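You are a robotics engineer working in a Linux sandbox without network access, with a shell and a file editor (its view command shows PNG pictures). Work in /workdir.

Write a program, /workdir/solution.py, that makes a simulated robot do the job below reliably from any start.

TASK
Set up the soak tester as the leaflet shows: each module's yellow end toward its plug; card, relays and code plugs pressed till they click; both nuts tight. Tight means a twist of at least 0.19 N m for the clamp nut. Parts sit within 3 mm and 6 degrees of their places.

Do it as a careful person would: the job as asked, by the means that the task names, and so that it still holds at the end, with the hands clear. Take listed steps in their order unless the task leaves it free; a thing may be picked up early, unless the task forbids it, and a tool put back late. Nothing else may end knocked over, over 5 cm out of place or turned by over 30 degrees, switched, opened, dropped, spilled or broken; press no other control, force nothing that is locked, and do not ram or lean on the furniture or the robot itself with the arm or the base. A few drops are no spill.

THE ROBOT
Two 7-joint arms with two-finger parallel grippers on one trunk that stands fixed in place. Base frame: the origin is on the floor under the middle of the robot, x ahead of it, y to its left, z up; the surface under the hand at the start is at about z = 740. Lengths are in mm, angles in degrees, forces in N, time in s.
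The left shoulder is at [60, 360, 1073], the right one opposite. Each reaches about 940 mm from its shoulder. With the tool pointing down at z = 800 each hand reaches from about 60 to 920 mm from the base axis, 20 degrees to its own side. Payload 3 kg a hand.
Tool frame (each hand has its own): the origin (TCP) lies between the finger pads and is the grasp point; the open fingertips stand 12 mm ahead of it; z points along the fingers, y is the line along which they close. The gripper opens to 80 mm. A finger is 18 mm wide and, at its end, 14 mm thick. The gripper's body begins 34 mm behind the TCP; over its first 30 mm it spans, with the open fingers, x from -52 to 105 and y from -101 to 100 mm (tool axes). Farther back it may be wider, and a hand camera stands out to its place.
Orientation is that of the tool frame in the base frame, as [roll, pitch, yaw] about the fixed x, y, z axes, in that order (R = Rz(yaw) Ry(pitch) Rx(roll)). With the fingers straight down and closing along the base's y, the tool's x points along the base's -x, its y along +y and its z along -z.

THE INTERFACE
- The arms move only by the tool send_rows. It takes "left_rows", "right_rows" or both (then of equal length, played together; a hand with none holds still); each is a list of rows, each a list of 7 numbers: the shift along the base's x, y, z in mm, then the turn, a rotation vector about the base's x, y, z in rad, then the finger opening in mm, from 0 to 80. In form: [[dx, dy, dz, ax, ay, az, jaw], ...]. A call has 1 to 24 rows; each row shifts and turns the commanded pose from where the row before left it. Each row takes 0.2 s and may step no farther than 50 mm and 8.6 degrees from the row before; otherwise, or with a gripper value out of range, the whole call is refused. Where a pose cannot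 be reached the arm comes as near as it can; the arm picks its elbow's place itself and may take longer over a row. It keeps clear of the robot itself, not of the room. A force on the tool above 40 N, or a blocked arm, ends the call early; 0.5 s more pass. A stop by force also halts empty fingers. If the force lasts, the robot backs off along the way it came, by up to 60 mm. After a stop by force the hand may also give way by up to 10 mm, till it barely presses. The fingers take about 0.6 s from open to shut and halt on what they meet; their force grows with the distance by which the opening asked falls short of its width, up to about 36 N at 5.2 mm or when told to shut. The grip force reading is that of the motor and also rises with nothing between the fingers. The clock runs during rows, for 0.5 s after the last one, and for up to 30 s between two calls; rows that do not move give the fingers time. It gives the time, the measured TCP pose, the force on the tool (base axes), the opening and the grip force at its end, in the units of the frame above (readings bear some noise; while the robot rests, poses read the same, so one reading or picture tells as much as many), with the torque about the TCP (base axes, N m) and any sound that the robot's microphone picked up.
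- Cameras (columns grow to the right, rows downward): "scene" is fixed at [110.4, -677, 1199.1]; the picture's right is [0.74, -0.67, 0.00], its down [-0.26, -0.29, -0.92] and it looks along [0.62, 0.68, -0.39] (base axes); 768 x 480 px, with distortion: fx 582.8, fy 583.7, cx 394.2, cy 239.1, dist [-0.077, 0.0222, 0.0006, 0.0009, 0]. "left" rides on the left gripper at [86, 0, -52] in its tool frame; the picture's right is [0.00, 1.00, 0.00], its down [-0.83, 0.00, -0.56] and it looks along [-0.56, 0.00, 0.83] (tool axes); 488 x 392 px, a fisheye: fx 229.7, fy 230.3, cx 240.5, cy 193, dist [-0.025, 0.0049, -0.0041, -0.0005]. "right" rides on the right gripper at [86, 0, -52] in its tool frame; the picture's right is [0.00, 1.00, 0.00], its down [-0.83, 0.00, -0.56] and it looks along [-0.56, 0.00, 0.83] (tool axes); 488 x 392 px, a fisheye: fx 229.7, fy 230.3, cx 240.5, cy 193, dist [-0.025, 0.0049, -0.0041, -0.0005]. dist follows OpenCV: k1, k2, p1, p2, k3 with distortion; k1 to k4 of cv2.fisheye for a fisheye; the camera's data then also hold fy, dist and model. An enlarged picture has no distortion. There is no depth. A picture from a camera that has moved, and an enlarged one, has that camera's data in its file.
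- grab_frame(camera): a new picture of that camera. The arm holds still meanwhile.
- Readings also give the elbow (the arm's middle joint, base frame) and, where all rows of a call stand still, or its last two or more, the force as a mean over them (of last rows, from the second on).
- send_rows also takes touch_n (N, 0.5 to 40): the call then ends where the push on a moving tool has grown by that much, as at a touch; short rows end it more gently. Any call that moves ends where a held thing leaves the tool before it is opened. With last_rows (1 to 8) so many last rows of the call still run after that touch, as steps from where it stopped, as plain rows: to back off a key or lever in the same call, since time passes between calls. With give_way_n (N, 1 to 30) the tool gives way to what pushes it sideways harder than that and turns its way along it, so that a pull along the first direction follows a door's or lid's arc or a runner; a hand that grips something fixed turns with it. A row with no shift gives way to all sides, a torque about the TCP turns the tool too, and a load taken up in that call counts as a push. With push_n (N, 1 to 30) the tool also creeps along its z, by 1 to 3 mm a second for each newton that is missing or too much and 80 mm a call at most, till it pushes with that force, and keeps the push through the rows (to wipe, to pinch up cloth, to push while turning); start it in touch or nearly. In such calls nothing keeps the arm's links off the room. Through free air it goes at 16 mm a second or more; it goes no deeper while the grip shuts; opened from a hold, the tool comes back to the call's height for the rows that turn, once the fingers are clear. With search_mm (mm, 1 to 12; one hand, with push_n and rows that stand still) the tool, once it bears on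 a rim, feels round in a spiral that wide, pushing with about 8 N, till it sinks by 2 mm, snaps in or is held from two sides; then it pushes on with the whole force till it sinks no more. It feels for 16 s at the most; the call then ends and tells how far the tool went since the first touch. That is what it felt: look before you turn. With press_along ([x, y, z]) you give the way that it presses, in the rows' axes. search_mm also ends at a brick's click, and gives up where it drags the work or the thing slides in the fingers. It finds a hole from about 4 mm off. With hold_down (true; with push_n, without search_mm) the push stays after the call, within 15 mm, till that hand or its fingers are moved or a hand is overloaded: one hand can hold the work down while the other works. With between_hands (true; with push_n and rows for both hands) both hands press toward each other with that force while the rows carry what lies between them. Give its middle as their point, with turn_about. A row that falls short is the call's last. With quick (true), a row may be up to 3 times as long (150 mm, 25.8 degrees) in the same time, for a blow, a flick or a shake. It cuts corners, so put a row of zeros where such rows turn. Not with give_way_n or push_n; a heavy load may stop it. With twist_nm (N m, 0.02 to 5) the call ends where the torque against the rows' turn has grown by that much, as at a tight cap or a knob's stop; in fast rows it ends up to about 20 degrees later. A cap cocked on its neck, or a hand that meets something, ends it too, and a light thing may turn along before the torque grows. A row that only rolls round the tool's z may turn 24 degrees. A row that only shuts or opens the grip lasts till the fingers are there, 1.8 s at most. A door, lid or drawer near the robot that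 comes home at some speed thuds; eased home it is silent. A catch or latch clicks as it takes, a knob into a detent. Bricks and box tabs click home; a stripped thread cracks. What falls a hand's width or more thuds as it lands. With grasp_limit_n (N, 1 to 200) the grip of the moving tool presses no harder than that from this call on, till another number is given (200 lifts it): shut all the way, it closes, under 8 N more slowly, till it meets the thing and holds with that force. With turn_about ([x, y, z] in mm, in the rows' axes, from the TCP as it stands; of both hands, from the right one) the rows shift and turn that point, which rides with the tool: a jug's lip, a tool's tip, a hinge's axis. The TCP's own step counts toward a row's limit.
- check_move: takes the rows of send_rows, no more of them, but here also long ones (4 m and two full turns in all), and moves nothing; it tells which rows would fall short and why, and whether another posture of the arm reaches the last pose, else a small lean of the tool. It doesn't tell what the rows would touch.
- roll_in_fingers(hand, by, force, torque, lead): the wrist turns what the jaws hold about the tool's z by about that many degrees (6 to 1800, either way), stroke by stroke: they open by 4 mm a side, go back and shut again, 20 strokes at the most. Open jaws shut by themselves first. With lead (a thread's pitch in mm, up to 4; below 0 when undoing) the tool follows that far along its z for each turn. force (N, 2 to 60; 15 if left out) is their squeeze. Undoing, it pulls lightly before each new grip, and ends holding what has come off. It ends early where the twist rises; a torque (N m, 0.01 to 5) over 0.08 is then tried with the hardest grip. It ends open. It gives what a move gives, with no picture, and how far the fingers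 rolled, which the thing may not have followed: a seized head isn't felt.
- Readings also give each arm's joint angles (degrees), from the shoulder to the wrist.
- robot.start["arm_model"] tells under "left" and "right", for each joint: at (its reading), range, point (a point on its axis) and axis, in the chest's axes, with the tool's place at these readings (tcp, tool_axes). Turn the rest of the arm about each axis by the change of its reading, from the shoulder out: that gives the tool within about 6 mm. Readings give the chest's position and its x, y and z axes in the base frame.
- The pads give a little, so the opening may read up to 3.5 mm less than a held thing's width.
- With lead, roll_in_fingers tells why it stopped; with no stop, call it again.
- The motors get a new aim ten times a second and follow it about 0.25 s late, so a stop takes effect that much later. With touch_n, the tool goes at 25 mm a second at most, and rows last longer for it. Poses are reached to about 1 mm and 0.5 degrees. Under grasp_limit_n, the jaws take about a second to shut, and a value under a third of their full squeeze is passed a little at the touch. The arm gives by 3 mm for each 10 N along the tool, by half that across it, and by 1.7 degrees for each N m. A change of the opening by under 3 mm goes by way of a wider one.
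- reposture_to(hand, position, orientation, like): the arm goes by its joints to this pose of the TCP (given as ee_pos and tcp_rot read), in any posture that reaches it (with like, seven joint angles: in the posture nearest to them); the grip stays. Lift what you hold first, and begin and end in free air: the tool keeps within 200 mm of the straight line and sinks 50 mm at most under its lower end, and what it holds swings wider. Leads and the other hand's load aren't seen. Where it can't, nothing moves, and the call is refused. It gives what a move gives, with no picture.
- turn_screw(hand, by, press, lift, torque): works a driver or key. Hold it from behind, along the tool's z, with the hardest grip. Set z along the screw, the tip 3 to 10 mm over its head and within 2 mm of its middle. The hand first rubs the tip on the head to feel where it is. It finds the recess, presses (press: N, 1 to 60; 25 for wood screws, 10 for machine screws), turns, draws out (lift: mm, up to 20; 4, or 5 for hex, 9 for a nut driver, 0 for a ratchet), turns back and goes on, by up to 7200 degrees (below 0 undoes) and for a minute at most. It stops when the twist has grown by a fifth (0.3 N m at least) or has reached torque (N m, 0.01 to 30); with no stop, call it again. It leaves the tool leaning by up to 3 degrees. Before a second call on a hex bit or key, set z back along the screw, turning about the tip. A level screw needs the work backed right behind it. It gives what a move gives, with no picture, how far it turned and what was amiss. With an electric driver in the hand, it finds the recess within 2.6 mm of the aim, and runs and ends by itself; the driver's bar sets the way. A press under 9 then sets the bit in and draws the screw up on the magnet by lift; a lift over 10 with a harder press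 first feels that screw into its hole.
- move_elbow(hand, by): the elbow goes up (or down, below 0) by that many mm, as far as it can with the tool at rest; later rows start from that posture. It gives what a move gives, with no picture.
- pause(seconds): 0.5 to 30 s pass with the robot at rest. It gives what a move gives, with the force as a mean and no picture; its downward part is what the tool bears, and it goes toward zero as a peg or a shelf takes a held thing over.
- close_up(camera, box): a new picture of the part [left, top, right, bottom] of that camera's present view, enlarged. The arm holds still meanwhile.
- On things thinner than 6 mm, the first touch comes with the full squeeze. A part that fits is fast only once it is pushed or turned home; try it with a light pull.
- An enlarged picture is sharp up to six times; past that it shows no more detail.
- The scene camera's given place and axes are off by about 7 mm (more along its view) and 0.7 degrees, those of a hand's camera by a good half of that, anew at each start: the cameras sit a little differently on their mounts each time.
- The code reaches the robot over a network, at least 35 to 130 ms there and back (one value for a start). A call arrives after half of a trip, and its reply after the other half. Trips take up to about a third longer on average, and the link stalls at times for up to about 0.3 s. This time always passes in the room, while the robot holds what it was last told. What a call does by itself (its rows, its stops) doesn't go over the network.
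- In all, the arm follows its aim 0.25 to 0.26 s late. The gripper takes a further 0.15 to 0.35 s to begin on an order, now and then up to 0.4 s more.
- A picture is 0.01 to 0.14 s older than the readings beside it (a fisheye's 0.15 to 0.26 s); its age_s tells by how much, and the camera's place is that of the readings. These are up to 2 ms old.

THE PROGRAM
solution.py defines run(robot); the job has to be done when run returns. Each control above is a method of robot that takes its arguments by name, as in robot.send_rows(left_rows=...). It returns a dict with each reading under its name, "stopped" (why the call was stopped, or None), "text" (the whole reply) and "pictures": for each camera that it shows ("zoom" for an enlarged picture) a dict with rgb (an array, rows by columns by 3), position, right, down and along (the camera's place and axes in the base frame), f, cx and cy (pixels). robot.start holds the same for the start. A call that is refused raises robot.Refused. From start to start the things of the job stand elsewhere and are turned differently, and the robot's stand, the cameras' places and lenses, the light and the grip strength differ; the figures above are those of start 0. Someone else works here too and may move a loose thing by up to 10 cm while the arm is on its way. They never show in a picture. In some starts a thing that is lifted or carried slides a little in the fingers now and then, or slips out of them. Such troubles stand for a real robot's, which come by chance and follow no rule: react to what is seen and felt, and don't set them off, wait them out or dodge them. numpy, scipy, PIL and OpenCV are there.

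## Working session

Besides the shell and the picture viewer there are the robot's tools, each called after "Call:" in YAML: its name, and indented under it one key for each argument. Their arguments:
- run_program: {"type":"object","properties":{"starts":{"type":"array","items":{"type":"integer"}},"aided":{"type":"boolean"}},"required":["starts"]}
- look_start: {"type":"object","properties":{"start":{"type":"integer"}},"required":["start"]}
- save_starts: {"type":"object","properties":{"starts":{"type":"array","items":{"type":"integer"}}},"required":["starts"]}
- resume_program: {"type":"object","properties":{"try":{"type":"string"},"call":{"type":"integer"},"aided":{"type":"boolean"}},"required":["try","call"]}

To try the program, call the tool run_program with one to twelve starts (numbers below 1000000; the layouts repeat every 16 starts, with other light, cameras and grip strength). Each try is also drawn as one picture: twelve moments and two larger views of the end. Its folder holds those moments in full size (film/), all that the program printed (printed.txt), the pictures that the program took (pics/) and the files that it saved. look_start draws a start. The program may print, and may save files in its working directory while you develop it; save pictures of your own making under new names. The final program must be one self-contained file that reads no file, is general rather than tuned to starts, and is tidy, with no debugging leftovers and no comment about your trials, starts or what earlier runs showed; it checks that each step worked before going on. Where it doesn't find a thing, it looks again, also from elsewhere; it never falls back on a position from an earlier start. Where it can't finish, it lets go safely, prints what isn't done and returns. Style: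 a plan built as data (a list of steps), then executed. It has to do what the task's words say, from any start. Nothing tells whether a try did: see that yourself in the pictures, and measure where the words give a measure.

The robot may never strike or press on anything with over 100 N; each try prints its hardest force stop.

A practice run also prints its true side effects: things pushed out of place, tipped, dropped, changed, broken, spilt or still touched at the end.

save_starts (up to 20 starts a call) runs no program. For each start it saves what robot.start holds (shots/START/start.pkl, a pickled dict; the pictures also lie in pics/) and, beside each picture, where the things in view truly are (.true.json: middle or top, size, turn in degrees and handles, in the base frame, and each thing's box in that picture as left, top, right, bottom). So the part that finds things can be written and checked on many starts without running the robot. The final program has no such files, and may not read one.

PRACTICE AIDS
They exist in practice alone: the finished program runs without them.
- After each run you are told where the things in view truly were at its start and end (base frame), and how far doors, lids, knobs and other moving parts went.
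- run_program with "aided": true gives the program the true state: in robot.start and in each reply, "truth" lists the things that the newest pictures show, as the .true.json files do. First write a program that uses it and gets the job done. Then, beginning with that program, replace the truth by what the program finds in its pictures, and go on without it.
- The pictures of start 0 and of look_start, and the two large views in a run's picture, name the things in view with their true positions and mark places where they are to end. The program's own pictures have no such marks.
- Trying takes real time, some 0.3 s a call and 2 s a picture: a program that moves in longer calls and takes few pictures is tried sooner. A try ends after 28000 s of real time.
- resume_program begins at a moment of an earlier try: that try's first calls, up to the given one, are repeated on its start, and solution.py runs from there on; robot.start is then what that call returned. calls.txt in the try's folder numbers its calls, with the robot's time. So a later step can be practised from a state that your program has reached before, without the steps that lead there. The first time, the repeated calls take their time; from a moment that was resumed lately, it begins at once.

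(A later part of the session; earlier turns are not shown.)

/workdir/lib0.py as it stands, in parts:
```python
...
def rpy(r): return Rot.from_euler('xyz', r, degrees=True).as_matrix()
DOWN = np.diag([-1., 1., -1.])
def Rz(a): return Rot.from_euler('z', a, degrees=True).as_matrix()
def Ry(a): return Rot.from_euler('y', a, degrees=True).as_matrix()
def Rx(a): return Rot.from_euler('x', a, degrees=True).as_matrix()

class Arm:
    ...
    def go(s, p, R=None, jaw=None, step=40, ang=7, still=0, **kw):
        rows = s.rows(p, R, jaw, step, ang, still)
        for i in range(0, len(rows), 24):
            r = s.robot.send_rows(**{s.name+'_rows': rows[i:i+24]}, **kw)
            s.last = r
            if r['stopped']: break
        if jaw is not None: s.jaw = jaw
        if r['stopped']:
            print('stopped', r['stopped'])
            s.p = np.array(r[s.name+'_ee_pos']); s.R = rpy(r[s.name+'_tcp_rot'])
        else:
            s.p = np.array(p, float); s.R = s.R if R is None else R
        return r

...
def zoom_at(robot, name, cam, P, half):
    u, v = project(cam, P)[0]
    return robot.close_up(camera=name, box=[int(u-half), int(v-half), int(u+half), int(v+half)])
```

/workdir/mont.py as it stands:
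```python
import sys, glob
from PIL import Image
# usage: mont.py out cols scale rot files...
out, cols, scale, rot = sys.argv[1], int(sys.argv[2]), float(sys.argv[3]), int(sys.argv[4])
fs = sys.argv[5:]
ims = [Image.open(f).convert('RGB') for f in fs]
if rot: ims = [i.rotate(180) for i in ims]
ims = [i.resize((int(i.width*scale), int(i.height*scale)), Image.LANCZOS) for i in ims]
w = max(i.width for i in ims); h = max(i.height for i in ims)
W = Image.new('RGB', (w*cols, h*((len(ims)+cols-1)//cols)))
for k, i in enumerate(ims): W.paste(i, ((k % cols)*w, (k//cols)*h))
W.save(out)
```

View /workdir/pics/a.png

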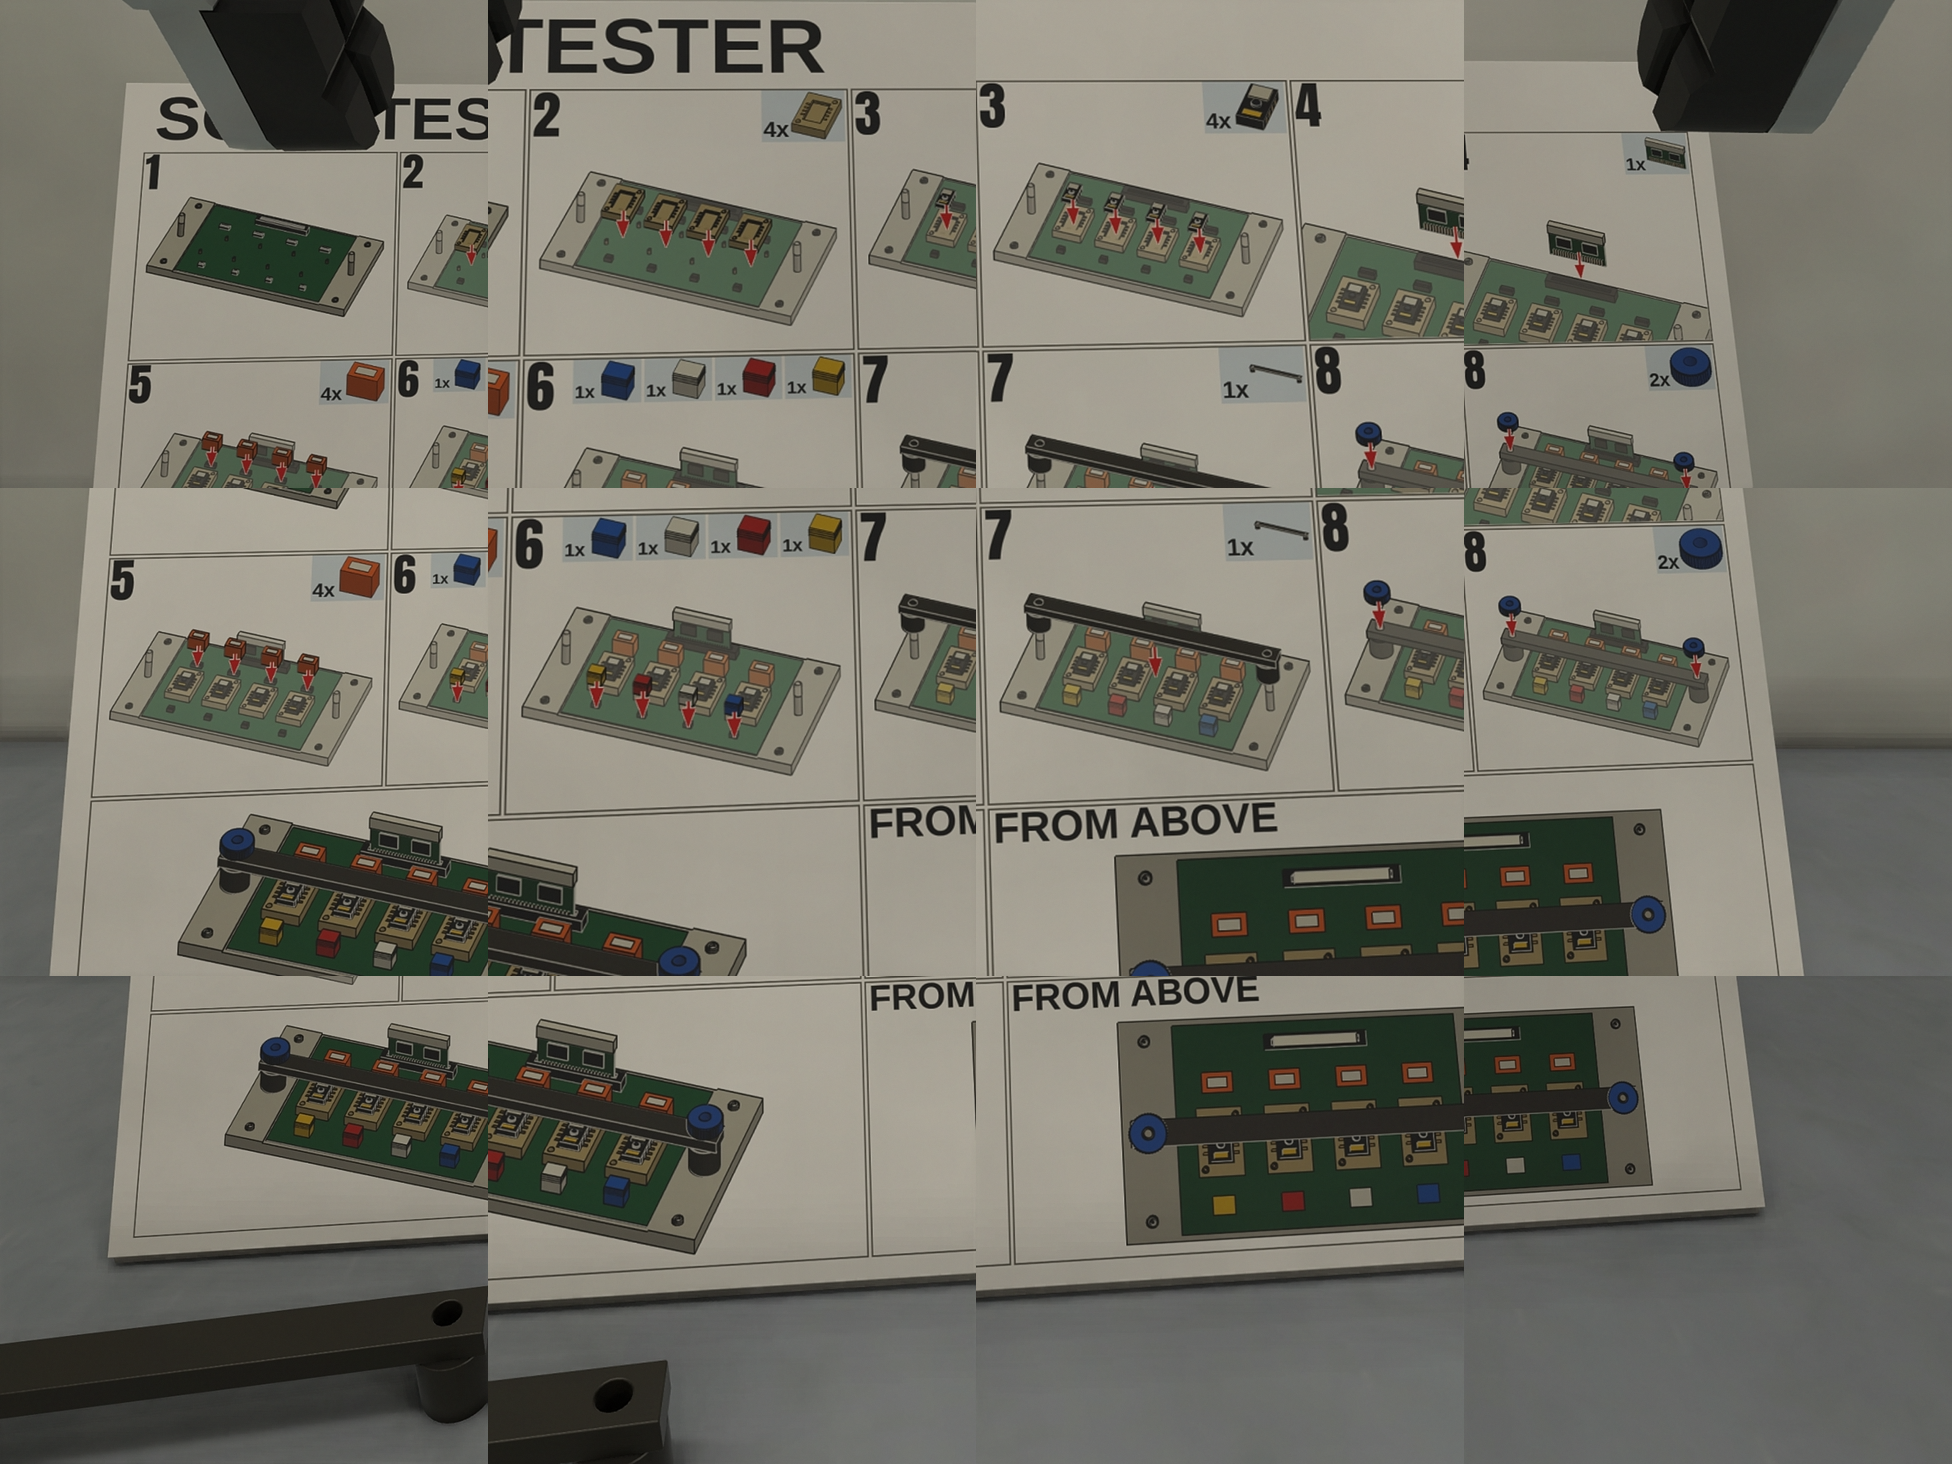

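```bash
cd /workdir; cat lib0.py > solution.py; cat >> solution.py <<'E'

def look(robot, A, P, dist, pitch, half, yaw=0):
    Rm = Rz(yaw) @ Ry(pitch) @ DOWN
    along = Rm @ np.array([-0.5627, 0, 0.8267])
    campos = np.array(P) - along*dist
    A.go(campos - Rm @ np.array([86, 0, -52.]), Rm, still=3)
    r = robot.grab_frame(camera=A.name)
    zoom_at(robot, A.name, r['pictures'][A.name], P, half)
    return r['pictures'][A.name]

def run(robot):
    R = Arm(robot, 'right'); L = Arm(robot, 'left')
    look(robot, L, [685, 115, 745], 170, 30, 50)
    look(robot, L, [685, 115, 745], 170, -10, 50)
    look(robot, L, [740, 274, 745], 170, 30, 40)
    look(robot, L, [740, 274, 745], 170, -10, 40)
    c = look(robot, L, [913, 123, 755], 220, -25, 100)
    zoom_at(robot, 'left', c, [896, 245, 757], 40)
    L.go([549, 330, 1100], DOWN)
    look(robot, R, [743, -256, 750], 170, 30, 40)
    look(robot, R, [743, -256, 750], 170, -20, 40)
    look(robot, R, [645, -131, 750], 170, 30, 40)
    look(robot, R, [645, -131, 750], 170, -20, 40)
    look(robot, R, [903, -392, 770], 200, 20, 70)
    look(robot, R, [903, -392, 770], 200, -25, 70)
    look(robot, R, [875, -283, 750], 170, -10, 40)
    c = look(robot, R, [770, -60, 755], 190, 30, 60)
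    for P in [[770, 0, 755], [770, -110, 755], [830, -60, 755], [770, -180, 760]]:
        zoom_at(robot, 'right', c, P, 60)
    c = look(robot, R, [770, -60, 755], 190, -15, 60)
    for P in [[770, 0, 755], [830, -60, 755], [770, -180, 760]]:
        zoom_at(robot, 'right', c, P, 50)
E
```

```text
(no output)
```

Call:
run_program:
  starts: [0]

```text
start 0: the program ran to its end; ended at 44 s after 51 calls; force stops 0; side effects: none; picture: runs/004_start0/film.png
truly, at the start (base frame, mm): test socket middle [614.0, 19.0, 745.0], turned -75.0 degrees; test socket middle [685.0, 115.0, 745.0], turned -122.0 degrees; test socket middle [823.0, 154.0, 745.0], turned -64.0 degrees; test socket middle [688.0, 200.0, 745.0], turned -62.0 degrees; reference module middle [620.0, 279.0, 744.0], turned -121.0 degrees; reference module middle [790.0, 374.0, 744.0], turned -111.0 degrees; reference module middle [740.0, 274.0, 744.0], turned -57.0 degrees; reference module middle [683.0, 350.0, 744.0], turned -99.0 degrees; clamp bar middle [913.0, 123.0, 757.0], turned -82.0 degrees; logger card middle [903.0, -392.0, 769.0], turned -111.0 degrees; relay middle [743.0, -256.0, 750.0], turned -107.0 degrees; relay middle [792.0, -270.0, 750.0], turned -82.0 degrees; relay middle [671.0, -253.0, 750.0], turned -86.0 degrees; relay middle [835.0, -330.0, 750.0], turned -73.0 degrees; code plug middle [597.0, -299.0, 748.0], turned -85.0 degrees; code plug middle [645.0, -131.0, 748.0], turned -115.0 degrees
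truly, at the end (base frame, mm): test socket middle [614.0, 19.0, 745.0], turned -75.0 degrees; test socket middle [685.0, 115.0, 745.0], turned -122.0 degrees; test socket middle [823.0, 154.0, 745.0], turned -64.0 degrees; test socket middle [688.0, 200.0, 745.0], turned -62.0 degrees; reference module middle [620.0, 279.0, 744.0], turned -121.0 degrees; reference module middle [790.0, 374.0, 744.0], turned -111.0 degrees; reference module middle [740.0, 274.0, 744.0], turned -57.0 degrees; reference module middle [683.0, 350.0, 744.0], turned -99.0 degrees; clamp bar middle [913.0, 123.0, 757.0], turned -82.0 degrees; logger card middle [903.0, -392.0, 769.0], turned -111.0 degrees; relay middle [743.0, -256.0, 750.0], turned -107.0 degrees; relay middle [792.0, -270.0, 750.0], turned -82.0 degrees; relay middle [671.0, -253.0, 750.0], turned -86.0 degrees; relay middle [835.0, -330.0, 750.0], turned -73.0 degrees; code plug middle [597.0, -299.0, 748.0], turned -85.0 degrees; code plug middle [645.0, -131.0, 748.0], turned -115.0 degrees
```

```bash
cd /workdir; F=($(ls runs/004_start0/pics/*zoom.png)); python3 mont.py pics/a.png 4 1 1 ${F[@]:0:12};  python3 mont.py pics/b.png 4 1 1 ${F[@]:12:12}
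```

```text
(no output)
```

View /workdir/pics/a.png

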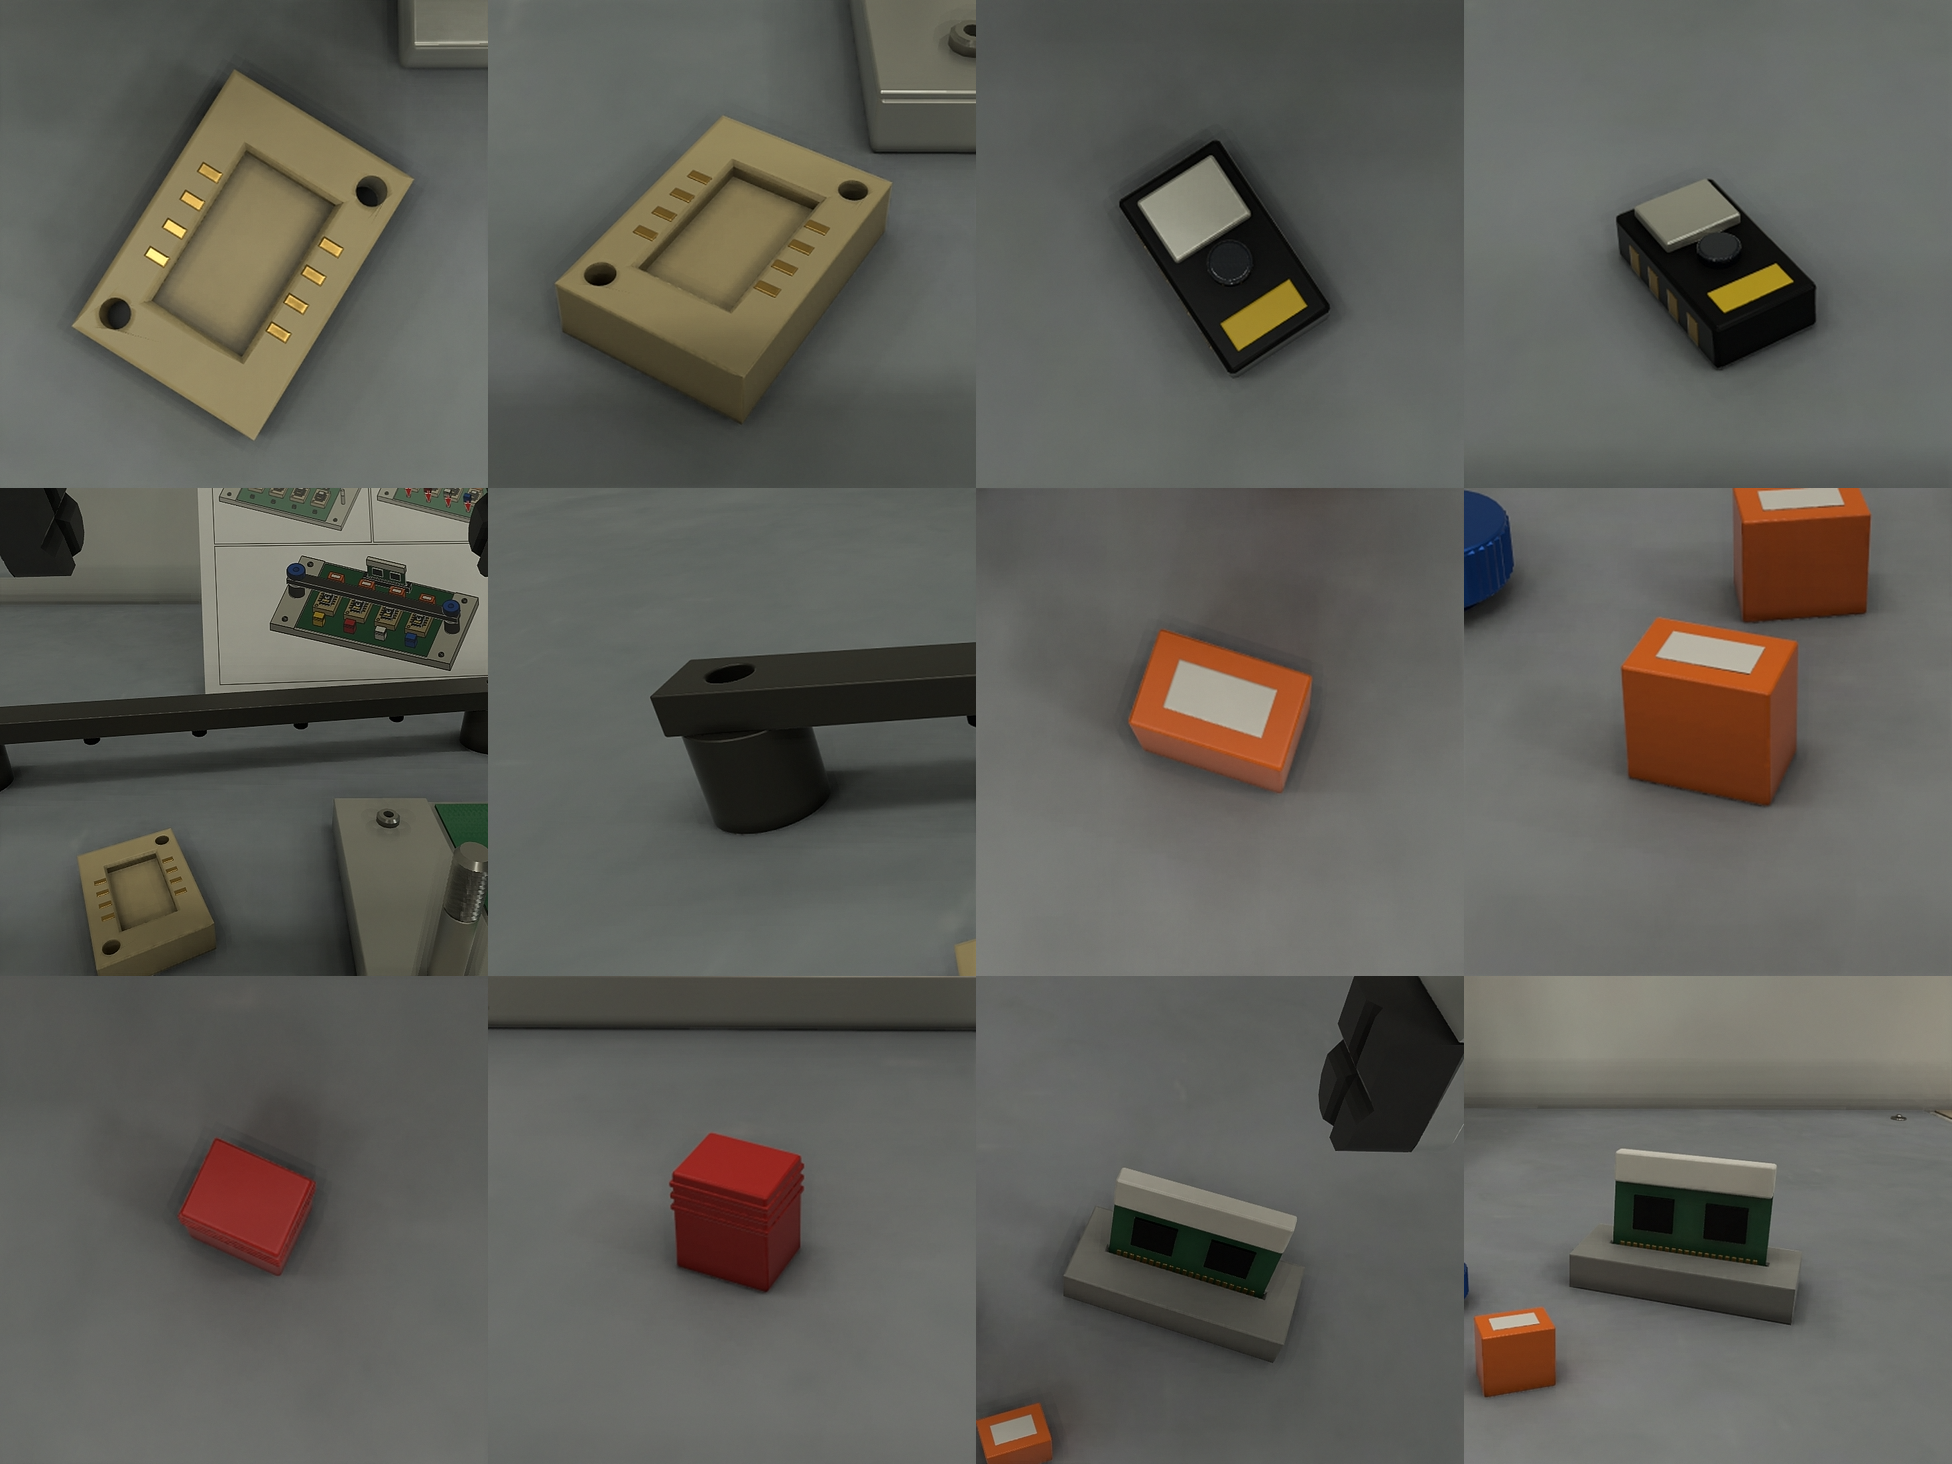

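View /workdir/pics/b.png

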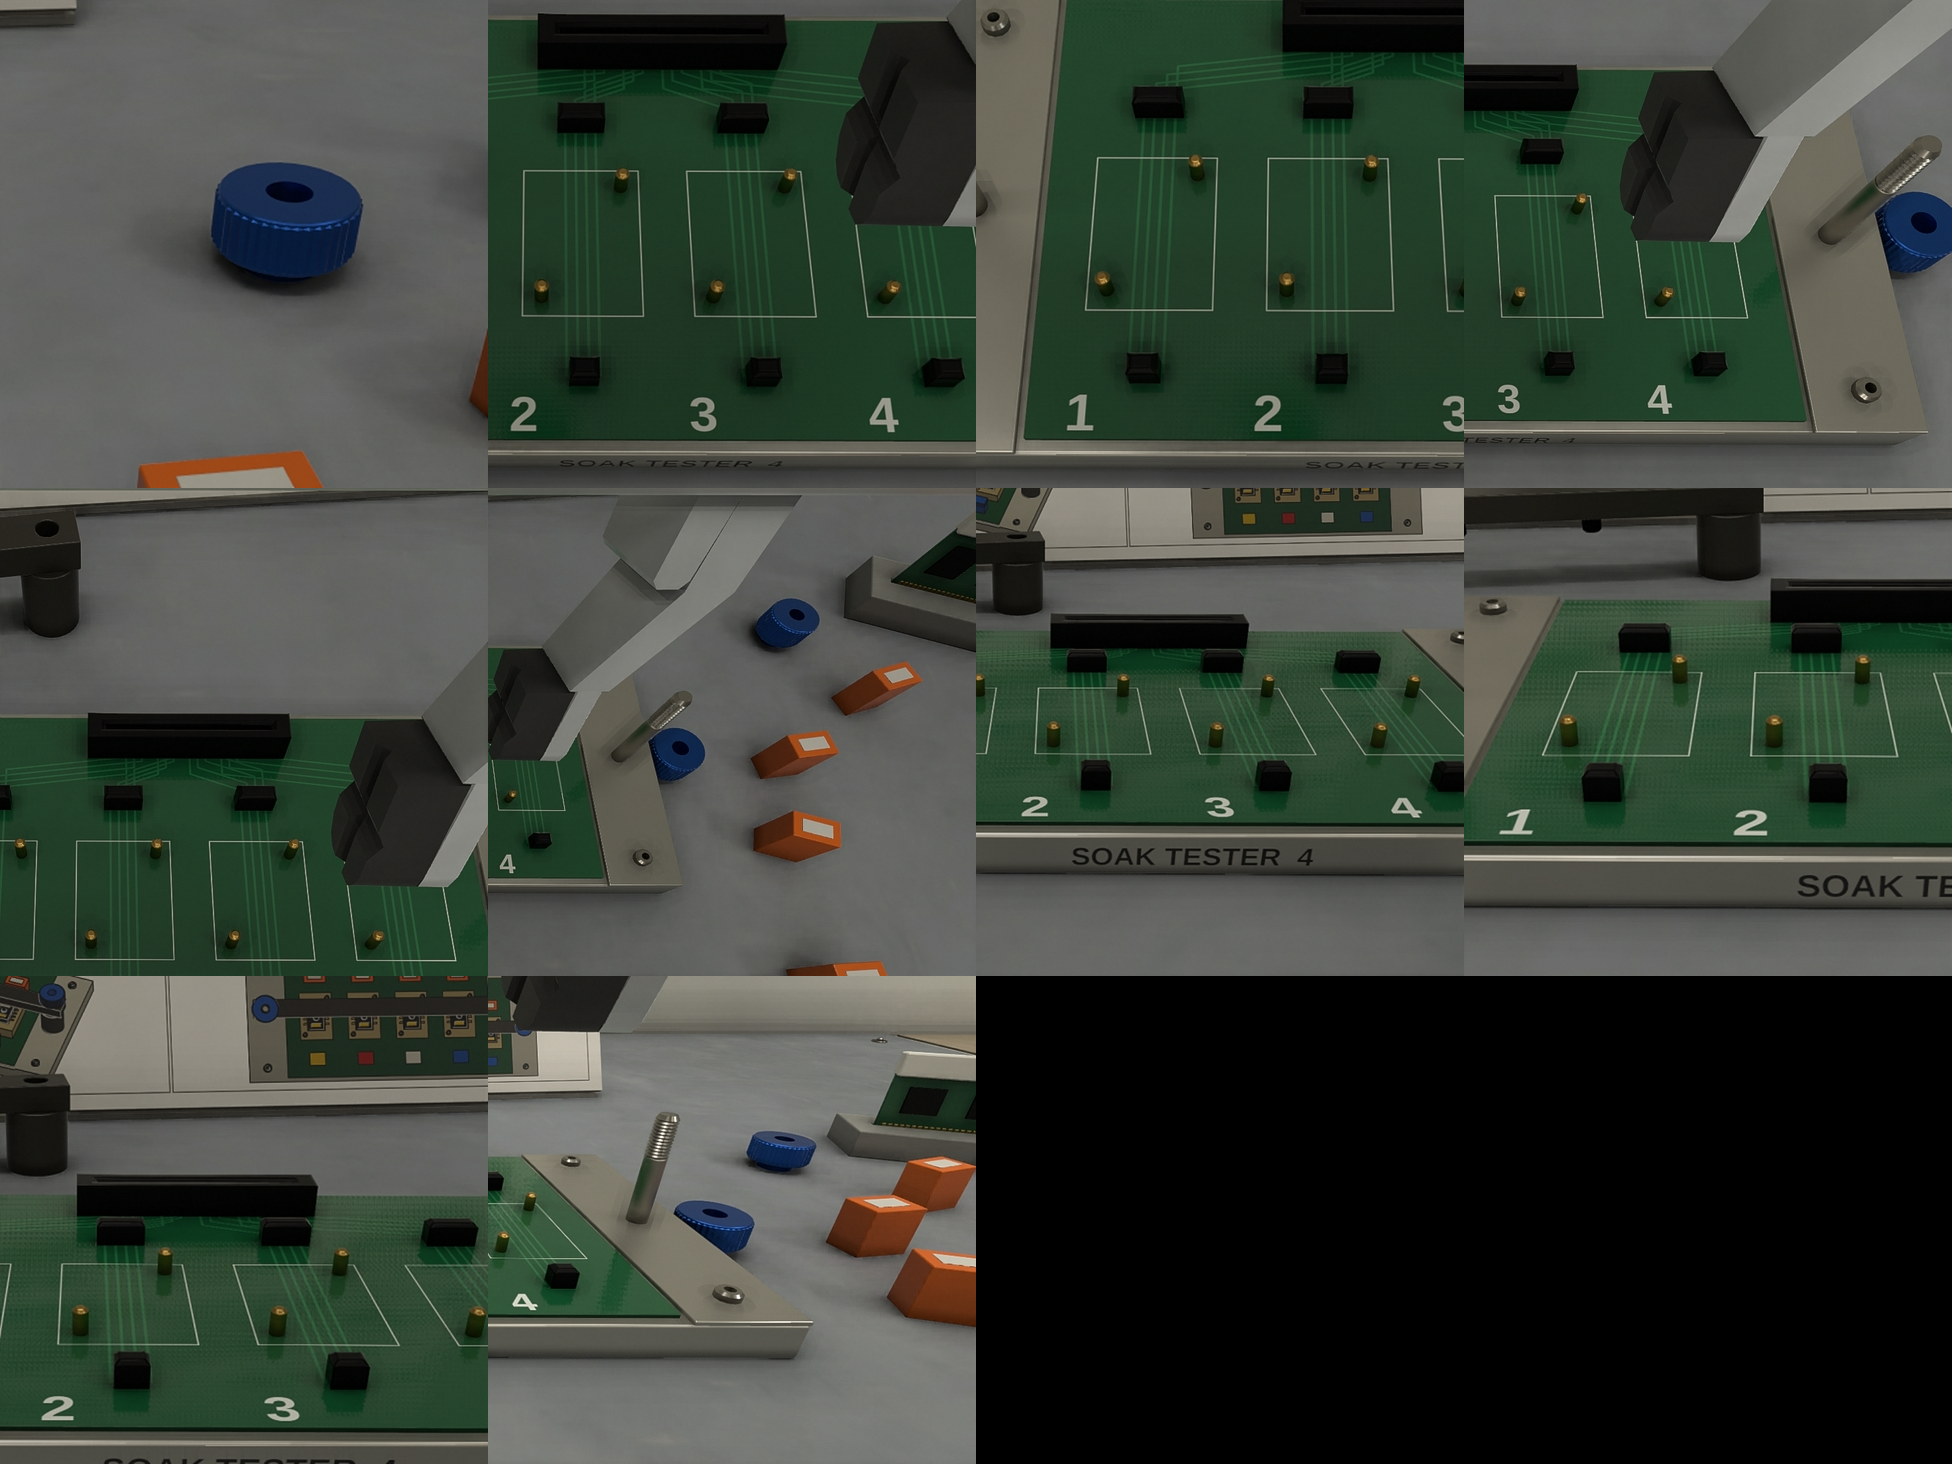

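```bash
cd /workdir; cat > t.py <<'E'
import pickle, json, numpy as np, collections
D=collections.defaultdict(list)
for s in range(16):
    d=pickle.load(open(f'shots/{s}/start.pkl','rb'))
    T={}
    for c in ['scene','right','left']:
        for t in json.load(open(f'shots/{s}/pics/000_{c}.true.json'))['things']: T[(t['name'],tuple(t['centre']))]=t
    for t in T.values(): D[t['name']].append(t['centre']+[t['yaw'],t['tilt'],t['foot_top_z'][0]])
    p=d['pictures']
    print(s,len(T),d['left_ee_pos'],d['left_tcp_rot'],d['right_ee_pos'],d['right_tcp_rot'],[round(float(p[c]['f']),1) for c in p],p['left']['rgb'].shape, [ (t['centre'],t['yaw']) for t in T.values() if t['name']=='clamp bar'])
for k,v in D.items():
    v=np.array(v); print(k,len(v),v.min(0),v.max(0))
print(sorted(x[3] for x in D['reference module']))
E
python3 t.py
cat lib0.py > solution.py; cat >> solution.py <<'E'
LOG = []
def look(robot, A, P, dist, pitch, half, yaw=0, roll=0, more=()):
    Rm = Rz(yaw) @ Rx(roll) @ Ry(pitch) @ DOWN
    along = Rm @ np.array([-0.5627, 0, 0.8267])
    campos = np.array(P) - along*dist
    r = A.go(campos - Rm @ np.array([86, 0, -52.]), Rm, still=3)
    print(A.name, np.round(np.array(r[A.name+'_ee_pos'])-A.p,2), np.round(np.degrees(Rot.from_matrix(rpy(r[A.name+'_tcp_rot'])@A.R.T).as_rotvec()),2), r[A.name+'_joint angles'], r.get(A.name+" joints allow a turn about the tool's z of"))
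    r = robot.grab_frame(camera=A.name)
    zs = [zoom_at(robot, A.name, r['pictures'][A.name], P, half)]+[zoom_at(robot, A.name, r['pictures'][A.name], Q, h) for Q, h in more]
    LOG.append((A.name, A.last, r, zs))
    return r['pictures'][A.name]

def run(robot):
    R = Arm(robot, 'right'); L = Arm(robot, 'left')
    B = [780, -48, 755]
    L.go([549, 400, 1100], DOWN)
    for A, sg in ((R, 1), (L, -1)):
        for pitch, yaw, roll in [(30,0,0), (0,0,0), (-15,0,0), (0,45,0), (0,90,0), (25,90,0), (0,-45,0), (0,-90,0), (20,0,20), (20,0,-20)]:
            if A is L and yaw == 90*sg*-1 and False: continue
            look(robot, A, B, 230, pitch, 105, yaw, roll, [([780, -2, 755], 52), ([780, -94, 755], 52)])
        A.go([549, -400*sg, 1100], DOWN)
    pickle.dump(LOG, open('cal0.pkl', 'wb'))
E
```

```text
0 16 [549.6, 189.9, 1099.9] [180.0, 0.0, -180.0] [600.2, -330.7, 1056.9] [180.0, 0.0, -180.0] [582.8, 229.7, 229.7] (392, 488, 3) [([913.0, 123.0, 757.0], -82.0)]
1 16 [504.9, 162.2, 1013.4] [-180.0, 0.0, 179.9] [523.1, -232.4, 1073.1] [180.0, 0.0, -180.0] [610.4, 229.7, 229.7] (392, 488, 3) [([884.0, 276.0, 757.0], -94.0)]
2 16 [646.2, 246.4, 1100.1] [180.0, 0.0, -180.0] [479.3, -206.4, 1015.5] [-180.0, 0.0, 179.9] [534.1, 229.7, 229.7] (392, 488, 3) [([906.0, 214.0, 757.0], -82.0)]
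3 16 [629.5, 285.5, 1049.3] [-180.0, 0.0, -180.0] [481.0, -269.4, 1039.7] [-180.0, 0.0, -180.0] [547.9, 229.7, 229.7] (392, 488, 3) [([887.0, 270.0, 757.0], -93.0)]
4 16 [477.6, 245.7, 1104.7] [-180.0, 0.0, 180.0] [535.1, -182.2, 1045.6] [-180.0, 0.0, 179.9] [540.0, 229.7, 229.7] (392, 488, 3) [([868.0, 230.0, 757.0], -94.0)]
5 16 [591.8, 258.2, 1065.1] [-180.0, 0.0, 180.0] [528.9, -308.3, 1038.9] [180.0, 0.0, 180.0] [610.4, 229.7, 229.7] (392, 488, 3) [([887.0, 232.0, 757.0], -92.0)]
6 16 [669.9, 199.9, 1028.6] [180.0, 0.0, 180.0] [596.7, -308.0, 1097.7] [-180.0, 0.0, -180.0] [576.4, 229.7, 229.7] (392, 488, 3) [([857.0, 255.0, 757.0], -86.0)]
7 16 [583.6, 185.0, 1036.1] [-180.0, 0.0, -180.0] [570.6, -303.1, 1002.6] [-180.0, 0.0, -180.0] [610.4, 229.7, 229.7] (392, 488, 3) [([884.0, 196.0, 757.0], -87.0)]
8 16 [615.3, 182.1, 1072.0] [180.0, 0.0, 180.0] [464.1, -248.5, 1102.3] [180.0, 0.0, 180.0] [591.5, 229.7, 229.7] (392, 488, 3) [([874.0, 197.0, 757.0], -81.0)]
9 16 [572.8, 257.1, 1106.3] [180.0, 0.0, 180.0] [613.3, -298.9, 1005.0] [-180.0, 0.0, -180.0] [610.4, 229.7, 229.7] (392, 488, 3) [([898.0, 253.0, 757.0], -105.0)]
10 16 [599.9, 243.5, 1094.9] [180.0, 0.0, -180.0] [623.2, -302.5, 1040.3] [-180.0, 0.0, -180.0] [610.4, 229.7, 229.7] (392, 488, 3) [([937.0, 234.0, 757.0], -120.0)]
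11 16 [583.7, 278.1, 1052.3] [180.0, 0.0, 180.0] [532.9, -239.1, 1045.4] [-180.0, 0.0, 180.0] [609.7, 229.7, 229.7] (392, 488, 3) [([875.0, 230.0, 757.0], -93.0)]
12 16 [597.9, 201.6, 1106.0] [180.0, 0.0, 179.9] [493.6, -232.9, 1096.7] [180.0, 0.0, 180.0] [526.1, 229.7, 229.7] (392, 488, 3) [([895.0, 166.0, 757.0], -82.0)]
13 16 [466.5, 215.2, 1012.7] [180.0, 0.0, 180.0] [532.4, -205.3, 1044.6] [180.0, 0.0, -180.0] [608.1, 229.7, 229.7] (392, 488, 3) [([922.0, 267.0, 757.0], -84.0)]
14 16 [519.8, 158.8, 1009.6] [180.0, 0.0, 179.9] [537.4, -240.7, 1097.7] [-180.0, 0.0, 179.9] [610.4, 229.7, 229.7] (392, 488, 3) [([880.0, 187.0, 757.0], -82.0)]
15 16 [582.0, 313.7, 1104.1] [180.0, 0.0, 180.0] [547.0, -207.2, 1062.3] [-180.0, 0.0, 180.0] [607.7, 229.7, 229.7] (392, 488, 3) [([886.0, 216.0, 757.0], -111.0)]
test socket 64 [ 592.   19.  745. -127.    0.  740.] [834. 248. 745. -45.   0. 740.]
reference module 64 [ 588.  179.  744. -132.    0.  740.] [837. 384. 744. -47.   0. 740.]
clamp bar 16 [ 857.  123.  757. -120.    0.  740.] [937. 276. 757. -81.   0. 740.]
logger card 16 [ 835. -415.  769. -125.    3.  746.] [ 930. -347.  769.  -54.    3.  746.]
relay 64 [ 641. -458.  750. -121.    0.  740.] [ 898. -126.  750.  -51.    0.  740.]
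code plug 32 [ 593. -383.  748. -133.    0.  740.] [ 828. -119.  748.  -46.    0.  740.]
[-132.0, -131.0, -129.0, -127.0, -122.0, -121.0, -121.0, -120.0, -119.0, -119.0, -117.0, -114.0, -113.0, -112.0, -111.0, -108.0, -107.0, -104.0, -103.0, -101.0, -100.0, -100.0, -99.0, -99.0, -99.0, -99.0, -98.0, -97.0, -96.0, -94.0, -93.0, -91.0, -90.0, -90.0, -90.0, -89.0, -89.0, -85.0, -84.0, -82.0, -81.0, -80.0, -80.0, -79.0, -76.0, -74.0, -73.0, -72.0, -71.0, -70.0, -70.0, -69.0, -68.0, -64.0, -63.0, -62.0, -61.0, -60.0, -58.0, -57.0, -57.0, -55.0, -48.0, -47.0]
```

Call:
run_program:
  starts: [0]

```text
start 0: the program crashed; ended at 27 s after 39 calls; force stops 0; side effects: none; picture: runs/005_start0/film.png
truly, at the start (base frame, mm): test socket middle [614.0, 19.0, 745.0], turned -75.0 degrees; test socket middle [685.0, 115.0, 745.0], turned -122.0 degrees; test socket middle [823.0, 154.0, 745.0], turned -64.0 degrees; test socket middle [688.0, 200.0, 745.0], turned -62.0 degrees; reference module middle [620.0, 279.0, 744.0], turned -121.0 degrees; reference module middle [790.0, 374.0, 744.0], turned -111.0 degrees; reference module middle [740.0, 274.0, 744.0], turned -57.0 degrees; reference module middle [683.0, 350.0, 744.0], turned -99.0 degrees; clamp bar middle [913.0, 123.0, 757.0], turned -82.0 degrees; logger card middle [903.0, -392.0, 769.0], turned -111.0 degrees; relay middle [743.0, -256.0, 750.0], turned -107.0 degrees; relay middle [792.0, -270.0, 750.0], turned -82.0 degrees; relay middle [671.0, -253.0, 750.0], turned -86.0 degrees; relay middle [835.0, -330.0, 750.0], turned -73.0 degrees; code plug middle [597.0, -299.0, 748.0], turned -85.0 degrees; code plug middle [645.0, -131.0, 748.0], turned -115.0 degrees
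truly, at the end (base frame, mm): test socket middle [614.0, 19.0, 745.0], turned -75.0 degrees; test socket middle [685.0, 115.0, 745.0], turned -122.0 degrees; test socket middle [823.0, 154.0, 745.0], turned -64.0 degrees; test socket middle [688.0, 200.0, 745.0], turned -62.0 degrees; reference module middle [620.0, 279.0, 744.0], turned -121.0 degrees; reference module middle [790.0, 374.0, 744.0], turned -111.0 degrees; reference module middle [740.0, 274.0, 744.0], turned -57.0 degrees; reference module middle [683.0, 350.0, 744.0], turned -99.0 degrees; clamp bar middle [913.0, 123.0, 757.0], turned -82.0 degrees; logger card middle [903.0, -392.0, 769.0], turned -111.0 degrees; relay middle [743.0, -256.0, 750.0], turned -107.0 degrees; relay middle [792.0, -270.0, 750.0], turned -82.0 degrees; relay middle [671.0, -253.0, 750.0], turned -86.0 degrees; relay middle [835.0, -330.0, 750.0], turned -73.0 degrees; code plug middle [597.0, -299.0, 748.0], turned -85.0 degrees; code plug middle [645.0, -131.0, 748.0], turned -115.0 degrees
right [-64.07 -83.2   46.96] [-0.19 -9.   -0.01] [14.5, 65.3, 6.4, 31.7, 0.5, 103.2, 18.3] [100.0, -230.0]
right [-64.08 -83.7   47.96] [ 0.08 -8.7  -0.19] [17.2, 22.9, 3.9, 109.7, -7.2, 39.6, 26.2] [130.0, -260.0]
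right [-63.71 -82.9   47.4 ] [-0.09 -9.    0.07] [26.6, 17.8, -6.1, 126.0, -26.0, 15.3, 45.0] [140.0, -280.0]
right [-63.8  -83.7   47.96] [ 6.42 -6.16 -0.18] [0.0, 24.4, 18.0, 108.8, -4.5, 40.3, -25.6] [160.0, -210.0]
right [-64.2  -83.48  47.76] [ 8.7  -0.11 -0.11] [-8.6, 32.5, 26.4, 97.0, -6.9, 51.2, -71.8] [210.0, -160.0]
right [-64.1  -84.53  49.15] [ 8.9  -0.12 -0.26] [11.7, 39.3, 17.0, 80.0, -26.6, 71.3, -53.3] [180.0, -160.0]
right [-63.4  -83.2   47.76] [-6.22 -6.23  0.1 ] [26.2, 28.7, -2.4, 98.9, -9.3, 49.6, 74.9] [80.0, -310.0]
right [-63.2  -83.42  46.96] [-8.8  -0.12  0.21] [31.4, 38.8, -9.3, 81.3, -2.5, 63.8, 114.9] [10.0, -350.0]
Traceback (most recent call last):
  File "solution.py", line 74, in run
    look(robot, A, B, 230, pitch, 105, yaw, roll, [([780, -2, 755], 52), ([780, -94, 755], 52)])
    ~~~~^^^^^^^^^^^^^^^^^^^^^^^^^^^^^^^^^^^^^^^^^^^^^^^^^^^^^^^^^^^^^^^^^^^^^^^^^^^^^^^^^^^^^^^^
  File "solution.py", line 63, in look
    zs = [zoom_at(robot, A.name, r['pictures'][A.name], P, half)]+[zoom_at(robot, A.name, r['pictures'][A.name], Q, h) for Q, h in more]
          ~~~~~~~^^^^^^^^^^^^^^^^^^^^^^^^^^^^^^^^^^^^^^^^^^^^^^^
  File "solution.py", line 54, in zoom_at
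    return robot.close_up(camera=name, box=[int(u-half), int(v-half), int(u+half), int(v+half)])
           ~~~~~~~~~~~~~~^^^^^^^^^^^^^^^^^^^^^^^^^^^^^^^^^^^^^^^^^^^^^^^^^^^^^^^^^^^^^^^^^^^^^^^
Refused: -27 is not a number from 0 to 392
```

```bash
cd /workdir; python3 - <<'E'
s=open('lib0.py').read()
s=s.replace("""        if r['stopped']:
            print('stopped', r['stopped'])
            s.p = np.array(r[s.name+'_ee_pos']); s.R = rpy(r[s.name+'_tcp_rot'])
        else:
            s.p = np.array(p, float); s.R = s.R if R is None else R
""","""        if r['stopped']: print('stopped', r['stopped'])
        s.p = np.array(r[s.name+'_ee_pos']); s.R = rpy(r[s.name+'_tcp_rot'])
        if np.linalg.norm(s.p - p) > 5: print('SHORT', r['text'])
""")
s=s.replace("""    return robot.close_up(camera=name, box=[int(u-half), int(v-half), int(u+half), int(v+half)])""",
"""    u = np.clip(u, half, 488-half); v = np.clip(v, half, 392-half)
    return robot.close_up(camera=name, box=[int(u-half), int(v-half), int(u+half), int(v+half)])""")
open('lib0.py','w').write(s)
E
cat lib0.py > solution.py; cat >> solution.py <<'E'
LOG = []
def look(robot, A, P, dist, pitch, half, yaw=0, roll=0, more=()):
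    Rm = Rz(yaw) @ Rx(roll) @ Ry(pitch) @ DOWN
    along = Rm @ np.array([-0.5627, 0, 0.8267])
    campos = np.array(P) - along*dist
    T = campos - Rm @ np.array([86, 0, -52.])
    r = A.go(T, Rm, still=3)
    print(A.name, np.round(A.p-T,2), np.round(np.degrees(Rot.from_matrix(A.R@Rm.T).as_rotvec()),2), r[A.name+'_joint angles'], r.get(A.name+" joints allow a turn about the tool's z of"))
    r = robot.grab_frame(camera=A.name)
    zs = [zoom_at(robot, A.name, r['pictures'][A.name], Q, h) for Q, h in more]
    LOG.append((A.name, A.last, r, zs))
    return r['pictures'][A.name]

def run(robot):
    R = Arm(robot, 'right'); L = Arm(robot, 'left')
    B = [780, -48, 755]
    L.go([549, 400, 1100], DOWN)
    for A, sg in ((R, 1), (L, -1)):
        for pitch, yaw, roll in [(20,0,0), (0,0,0), (-15,0,0), (0,45,0), (0,90,0), (20,90,0), (0,-45,0), (0,-90,0), (10,0,20), (10,0,-20)]:
            look(robot, A, B, 230, pitch, 105, yaw, roll, [(B, 130), ([780, -2, 755], 60), ([780, -94, 755], 60)])
        A.go([700, -48, 900], DOWN, still=3)
        for d in ([0,0,0],[0,0,0],[.3,0,0],[.3,0,0],[0,.3,0],[0,.3,0],[0,0,.3],[0,0,-.3],[-.6,-.6,0], [0,0,0]):
            r = robot.send_rows(**{A.name+'_rows': [d+[0,0,0,80]]})
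            print(d, r[A.name+'_ee_pos'], r[A.name+'_tcp_rot'], r['time'])
        A.go([549, -400*sg, 1100], DOWN)
    pickle.dump(LOG, open('cal0.pkl', 'wb'))
E
```

```text
(no output)
```

Call:
run_program:
  starts: [0]

```text
start 0: the program ran to its end; ended at 83 s after 126 calls; force stops 0; side effects: none; picture: runs/006_start0/film.png
truly, at the start (base frame, mm): test socket middle [614.0, 19.0, 745.0], turned -75.0 degrees; test socket middle [685.0, 115.0, 745.0], turned -122.0 degrees; test socket middle [823.0, 154.0, 745.0], turned -64.0 degrees; test socket middle [688.0, 200.0, 745.0], turned -62.0 degrees; reference module middle [620.0, 279.0, 744.0], turned -121.0 degrees; reference module middle [790.0, 374.0, 744.0], turned -111.0 degrees; reference module middle [740.0, 274.0, 744.0], turned -57.0 degrees; reference module middle [683.0, 350.0, 744.0], turned -99.0 degrees; clamp bar middle [913.0, 123.0, 757.0], turned -82.0 degrees; logger card middle [903.0, -392.0, 769.0], turned -111.0 degrees; relay middle [743.0, -256.0, 750.0], turned -107.0 degrees; relay middle [792.0, -270.0, 750.0], turned -82.0 degrees; relay middle [671.0, -253.0, 750.0], turned -86.0 degrees; relay middle [835.0, -330.0, 750.0], turned -73.0 degrees; code plug middle [597.0, -299.0, 748.0], turned -85.0 degrees; code plug middle [645.0, -131.0, 748.0], turned -115.0 degrees
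truly, at the end (base frame, mm): test socket middle [614.0, 19.0, 745.0], turned -75.0 degrees; test socket middle [685.0, 115.0, 745.0], turned -122.0 degrees; test socket middle [823.0, 154.0, 745.0], turned -64.0 degrees; test socket middle [688.0, 200.0, 745.0], turned -62.0 degrees; reference module middle [620.0, 279.0, 744.0], turned -121.0 degrees; reference module middle [790.0, 374.0, 744.0], turned -111.0 degrees; reference module middle [740.0, 274.0, 744.0], turned -57.0 degrees; reference module middle [683.0, 350.0, 744.0], turned -99.0 degrees; clamp bar middle [913.0, 123.0, 757.0], turned -82.0 degrees; logger card middle [903.0, -392.0, 769.0], turned -111.0 degrees; relay middle [743.0, -256.0, 750.0], turned -107.0 degrees; relay middle [792.0, -270.0, 750.0], turned -82.0 degrees; relay middle [671.0, -253.0, 750.0], turned -86.0 degrees; relay middle [835.0, -330.0, 750.0], turned -73.0 degrees; code plug middle [597.0, -299.0, 748.0], turned -85.0 degrees; code plug middle [645.0, -131.0, 748.0], turned -115.0 degrees
rist_force: [0.3, -0.8, -0.2]
left_wrist_torque: [-0.03, -0.02, 0.03]
left_width: 79.8
left_grasp_force: 0.1
left_joint angles: [23.8, 74.4, 13.8, 25.2, -14.6, 81.4, -56.7]
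left_elbow: [346.3, 215.5, 1080.9]
left hand out of reach, approached as far as the arm can: row 1 (row 1: the arm is stretched; short by 5.0 mm and 3.0 degrees)
right_ee_pos: [549.6, -400.6, 1099.8]
right_tcp_rot: [-180.0, 0.0, -180.0]
right_wrist_force: [-0.9, 0.2, 0.1]
right_wrist_torque: [-0.01, 0.02, -0.03]
right_width: 80.0
right_grasp_force: 0.0
right_joint angles: [-41.2, -13.3, 34.2, 126.5, 8.2, 64.8, -11.1]
right_elbow: [88.0, -321.2, 1395.4]
left joints allow a turn about the tool's z of: [150.0, -180.0]
chest position: [-0.1, 0.0, 1073.0]
chest axes: [[1.0, 0.0, 0.0], [0.0, 1.0, 0.0], [0.0, 0.0, 1.0]]
left [16.27 90.71  3.18] [-22.48   7.82 -87.07] [23.8, 74.4, 13.8, 25.2, -14.6, 81.4, -56.7] [150.0, -180.0]
SHORT time: 67.5
left_ee_pos: [774.2, -5.1, 892.6]
left_tcp_rot: [-178.6, -0.2, 99.9]
left_wrist_force: [-0.5, 0.0, 0.0]
left_wrist_torque: [0.0, 0.04, 0.02]
left_width: 79.8
left_grasp_force: 0.1
left_joint angles: [23.2, 74.2, 14.1, 25.4, -13.0, 82.3, -50.9]
left_elbow: [352.4, 214.4, 1083.2]
left hand out of reach, approached as far as the arm can: row 2 (row 2: the arm is stretched; short by 1.0 mm and 7.0 degrees)
right_ee_pos: [549.7, -400.5, 1099.7]
right_tcp_rot: [-180.0, 0.0, 179.9]
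right_wrist_force: [-0.3, 0.6, 0.5]
right_wrist_torque: [-0.01, 0.01, 0.0]
right_width: 80.0
right_grasp_force: 0.0
right_joint angles: [-41.2, -13.3, 34.2, 126.5, 8.2, 64.8, -11.1]
right_elbow: [88.0, -321.2, 1395.4]
left joints allow a turn about the tool's z of: [160.0, -170.0]
chest position: [-0.1, 0.0, 1073.0]
chest axes: [[1.0, 0.0, 0.0], [0.0, 1.0, 0.0], [0.0, 0.0, 1.0]]
left [12.97 -6.21  2.68] [  8.63 -20.91 -77.32] [23.2, 74.2, 14.1, 25.4, -13.0, 82.3, -50.9] [160.0, -170.0]
[0, 0, 0] [700.3, -47.9, 900.5] [-179.9, -0.1, 180.0] 72.3
[0, 0, 0] [700.3, -47.9, 900.5] [-179.9, -0.1, 180.0] 73.1
[0.3, 0, 0] [700.3, -47.9, 900.5] [-179.9, -0.1, 180.0] 73.9
[0.3, 0, 0] [700.3, -47.9, 900.5] [-179.9, -0.1, 180.0] 74.7
[0, 0.3, 0] [701.0, -47.2, 899.8] [-179.9, -0.1, 180.0] 75.5
[0, 0.3, 0] [701.0, -47.3, 899.9] [-179.9, -0.1, 180.0] 76.3
[0, 0, 0.3] [701.0, -47.3, 899.9] [-179.9, -0.1, 180.0] 77.1
[0, 0, -0.3] [701.0, -47.3, 899.9] [-179.9, -0.1, 180.0] 77.9
[-0.6, -0.6, 0] [700.5, -48.1, 899.6] [-179.9, -0.1, 180.0] 78.7
[0, 0, 0] [700.5, -48.0, 899.6] [-179.9, -0.1, 180.0] 79.5
```

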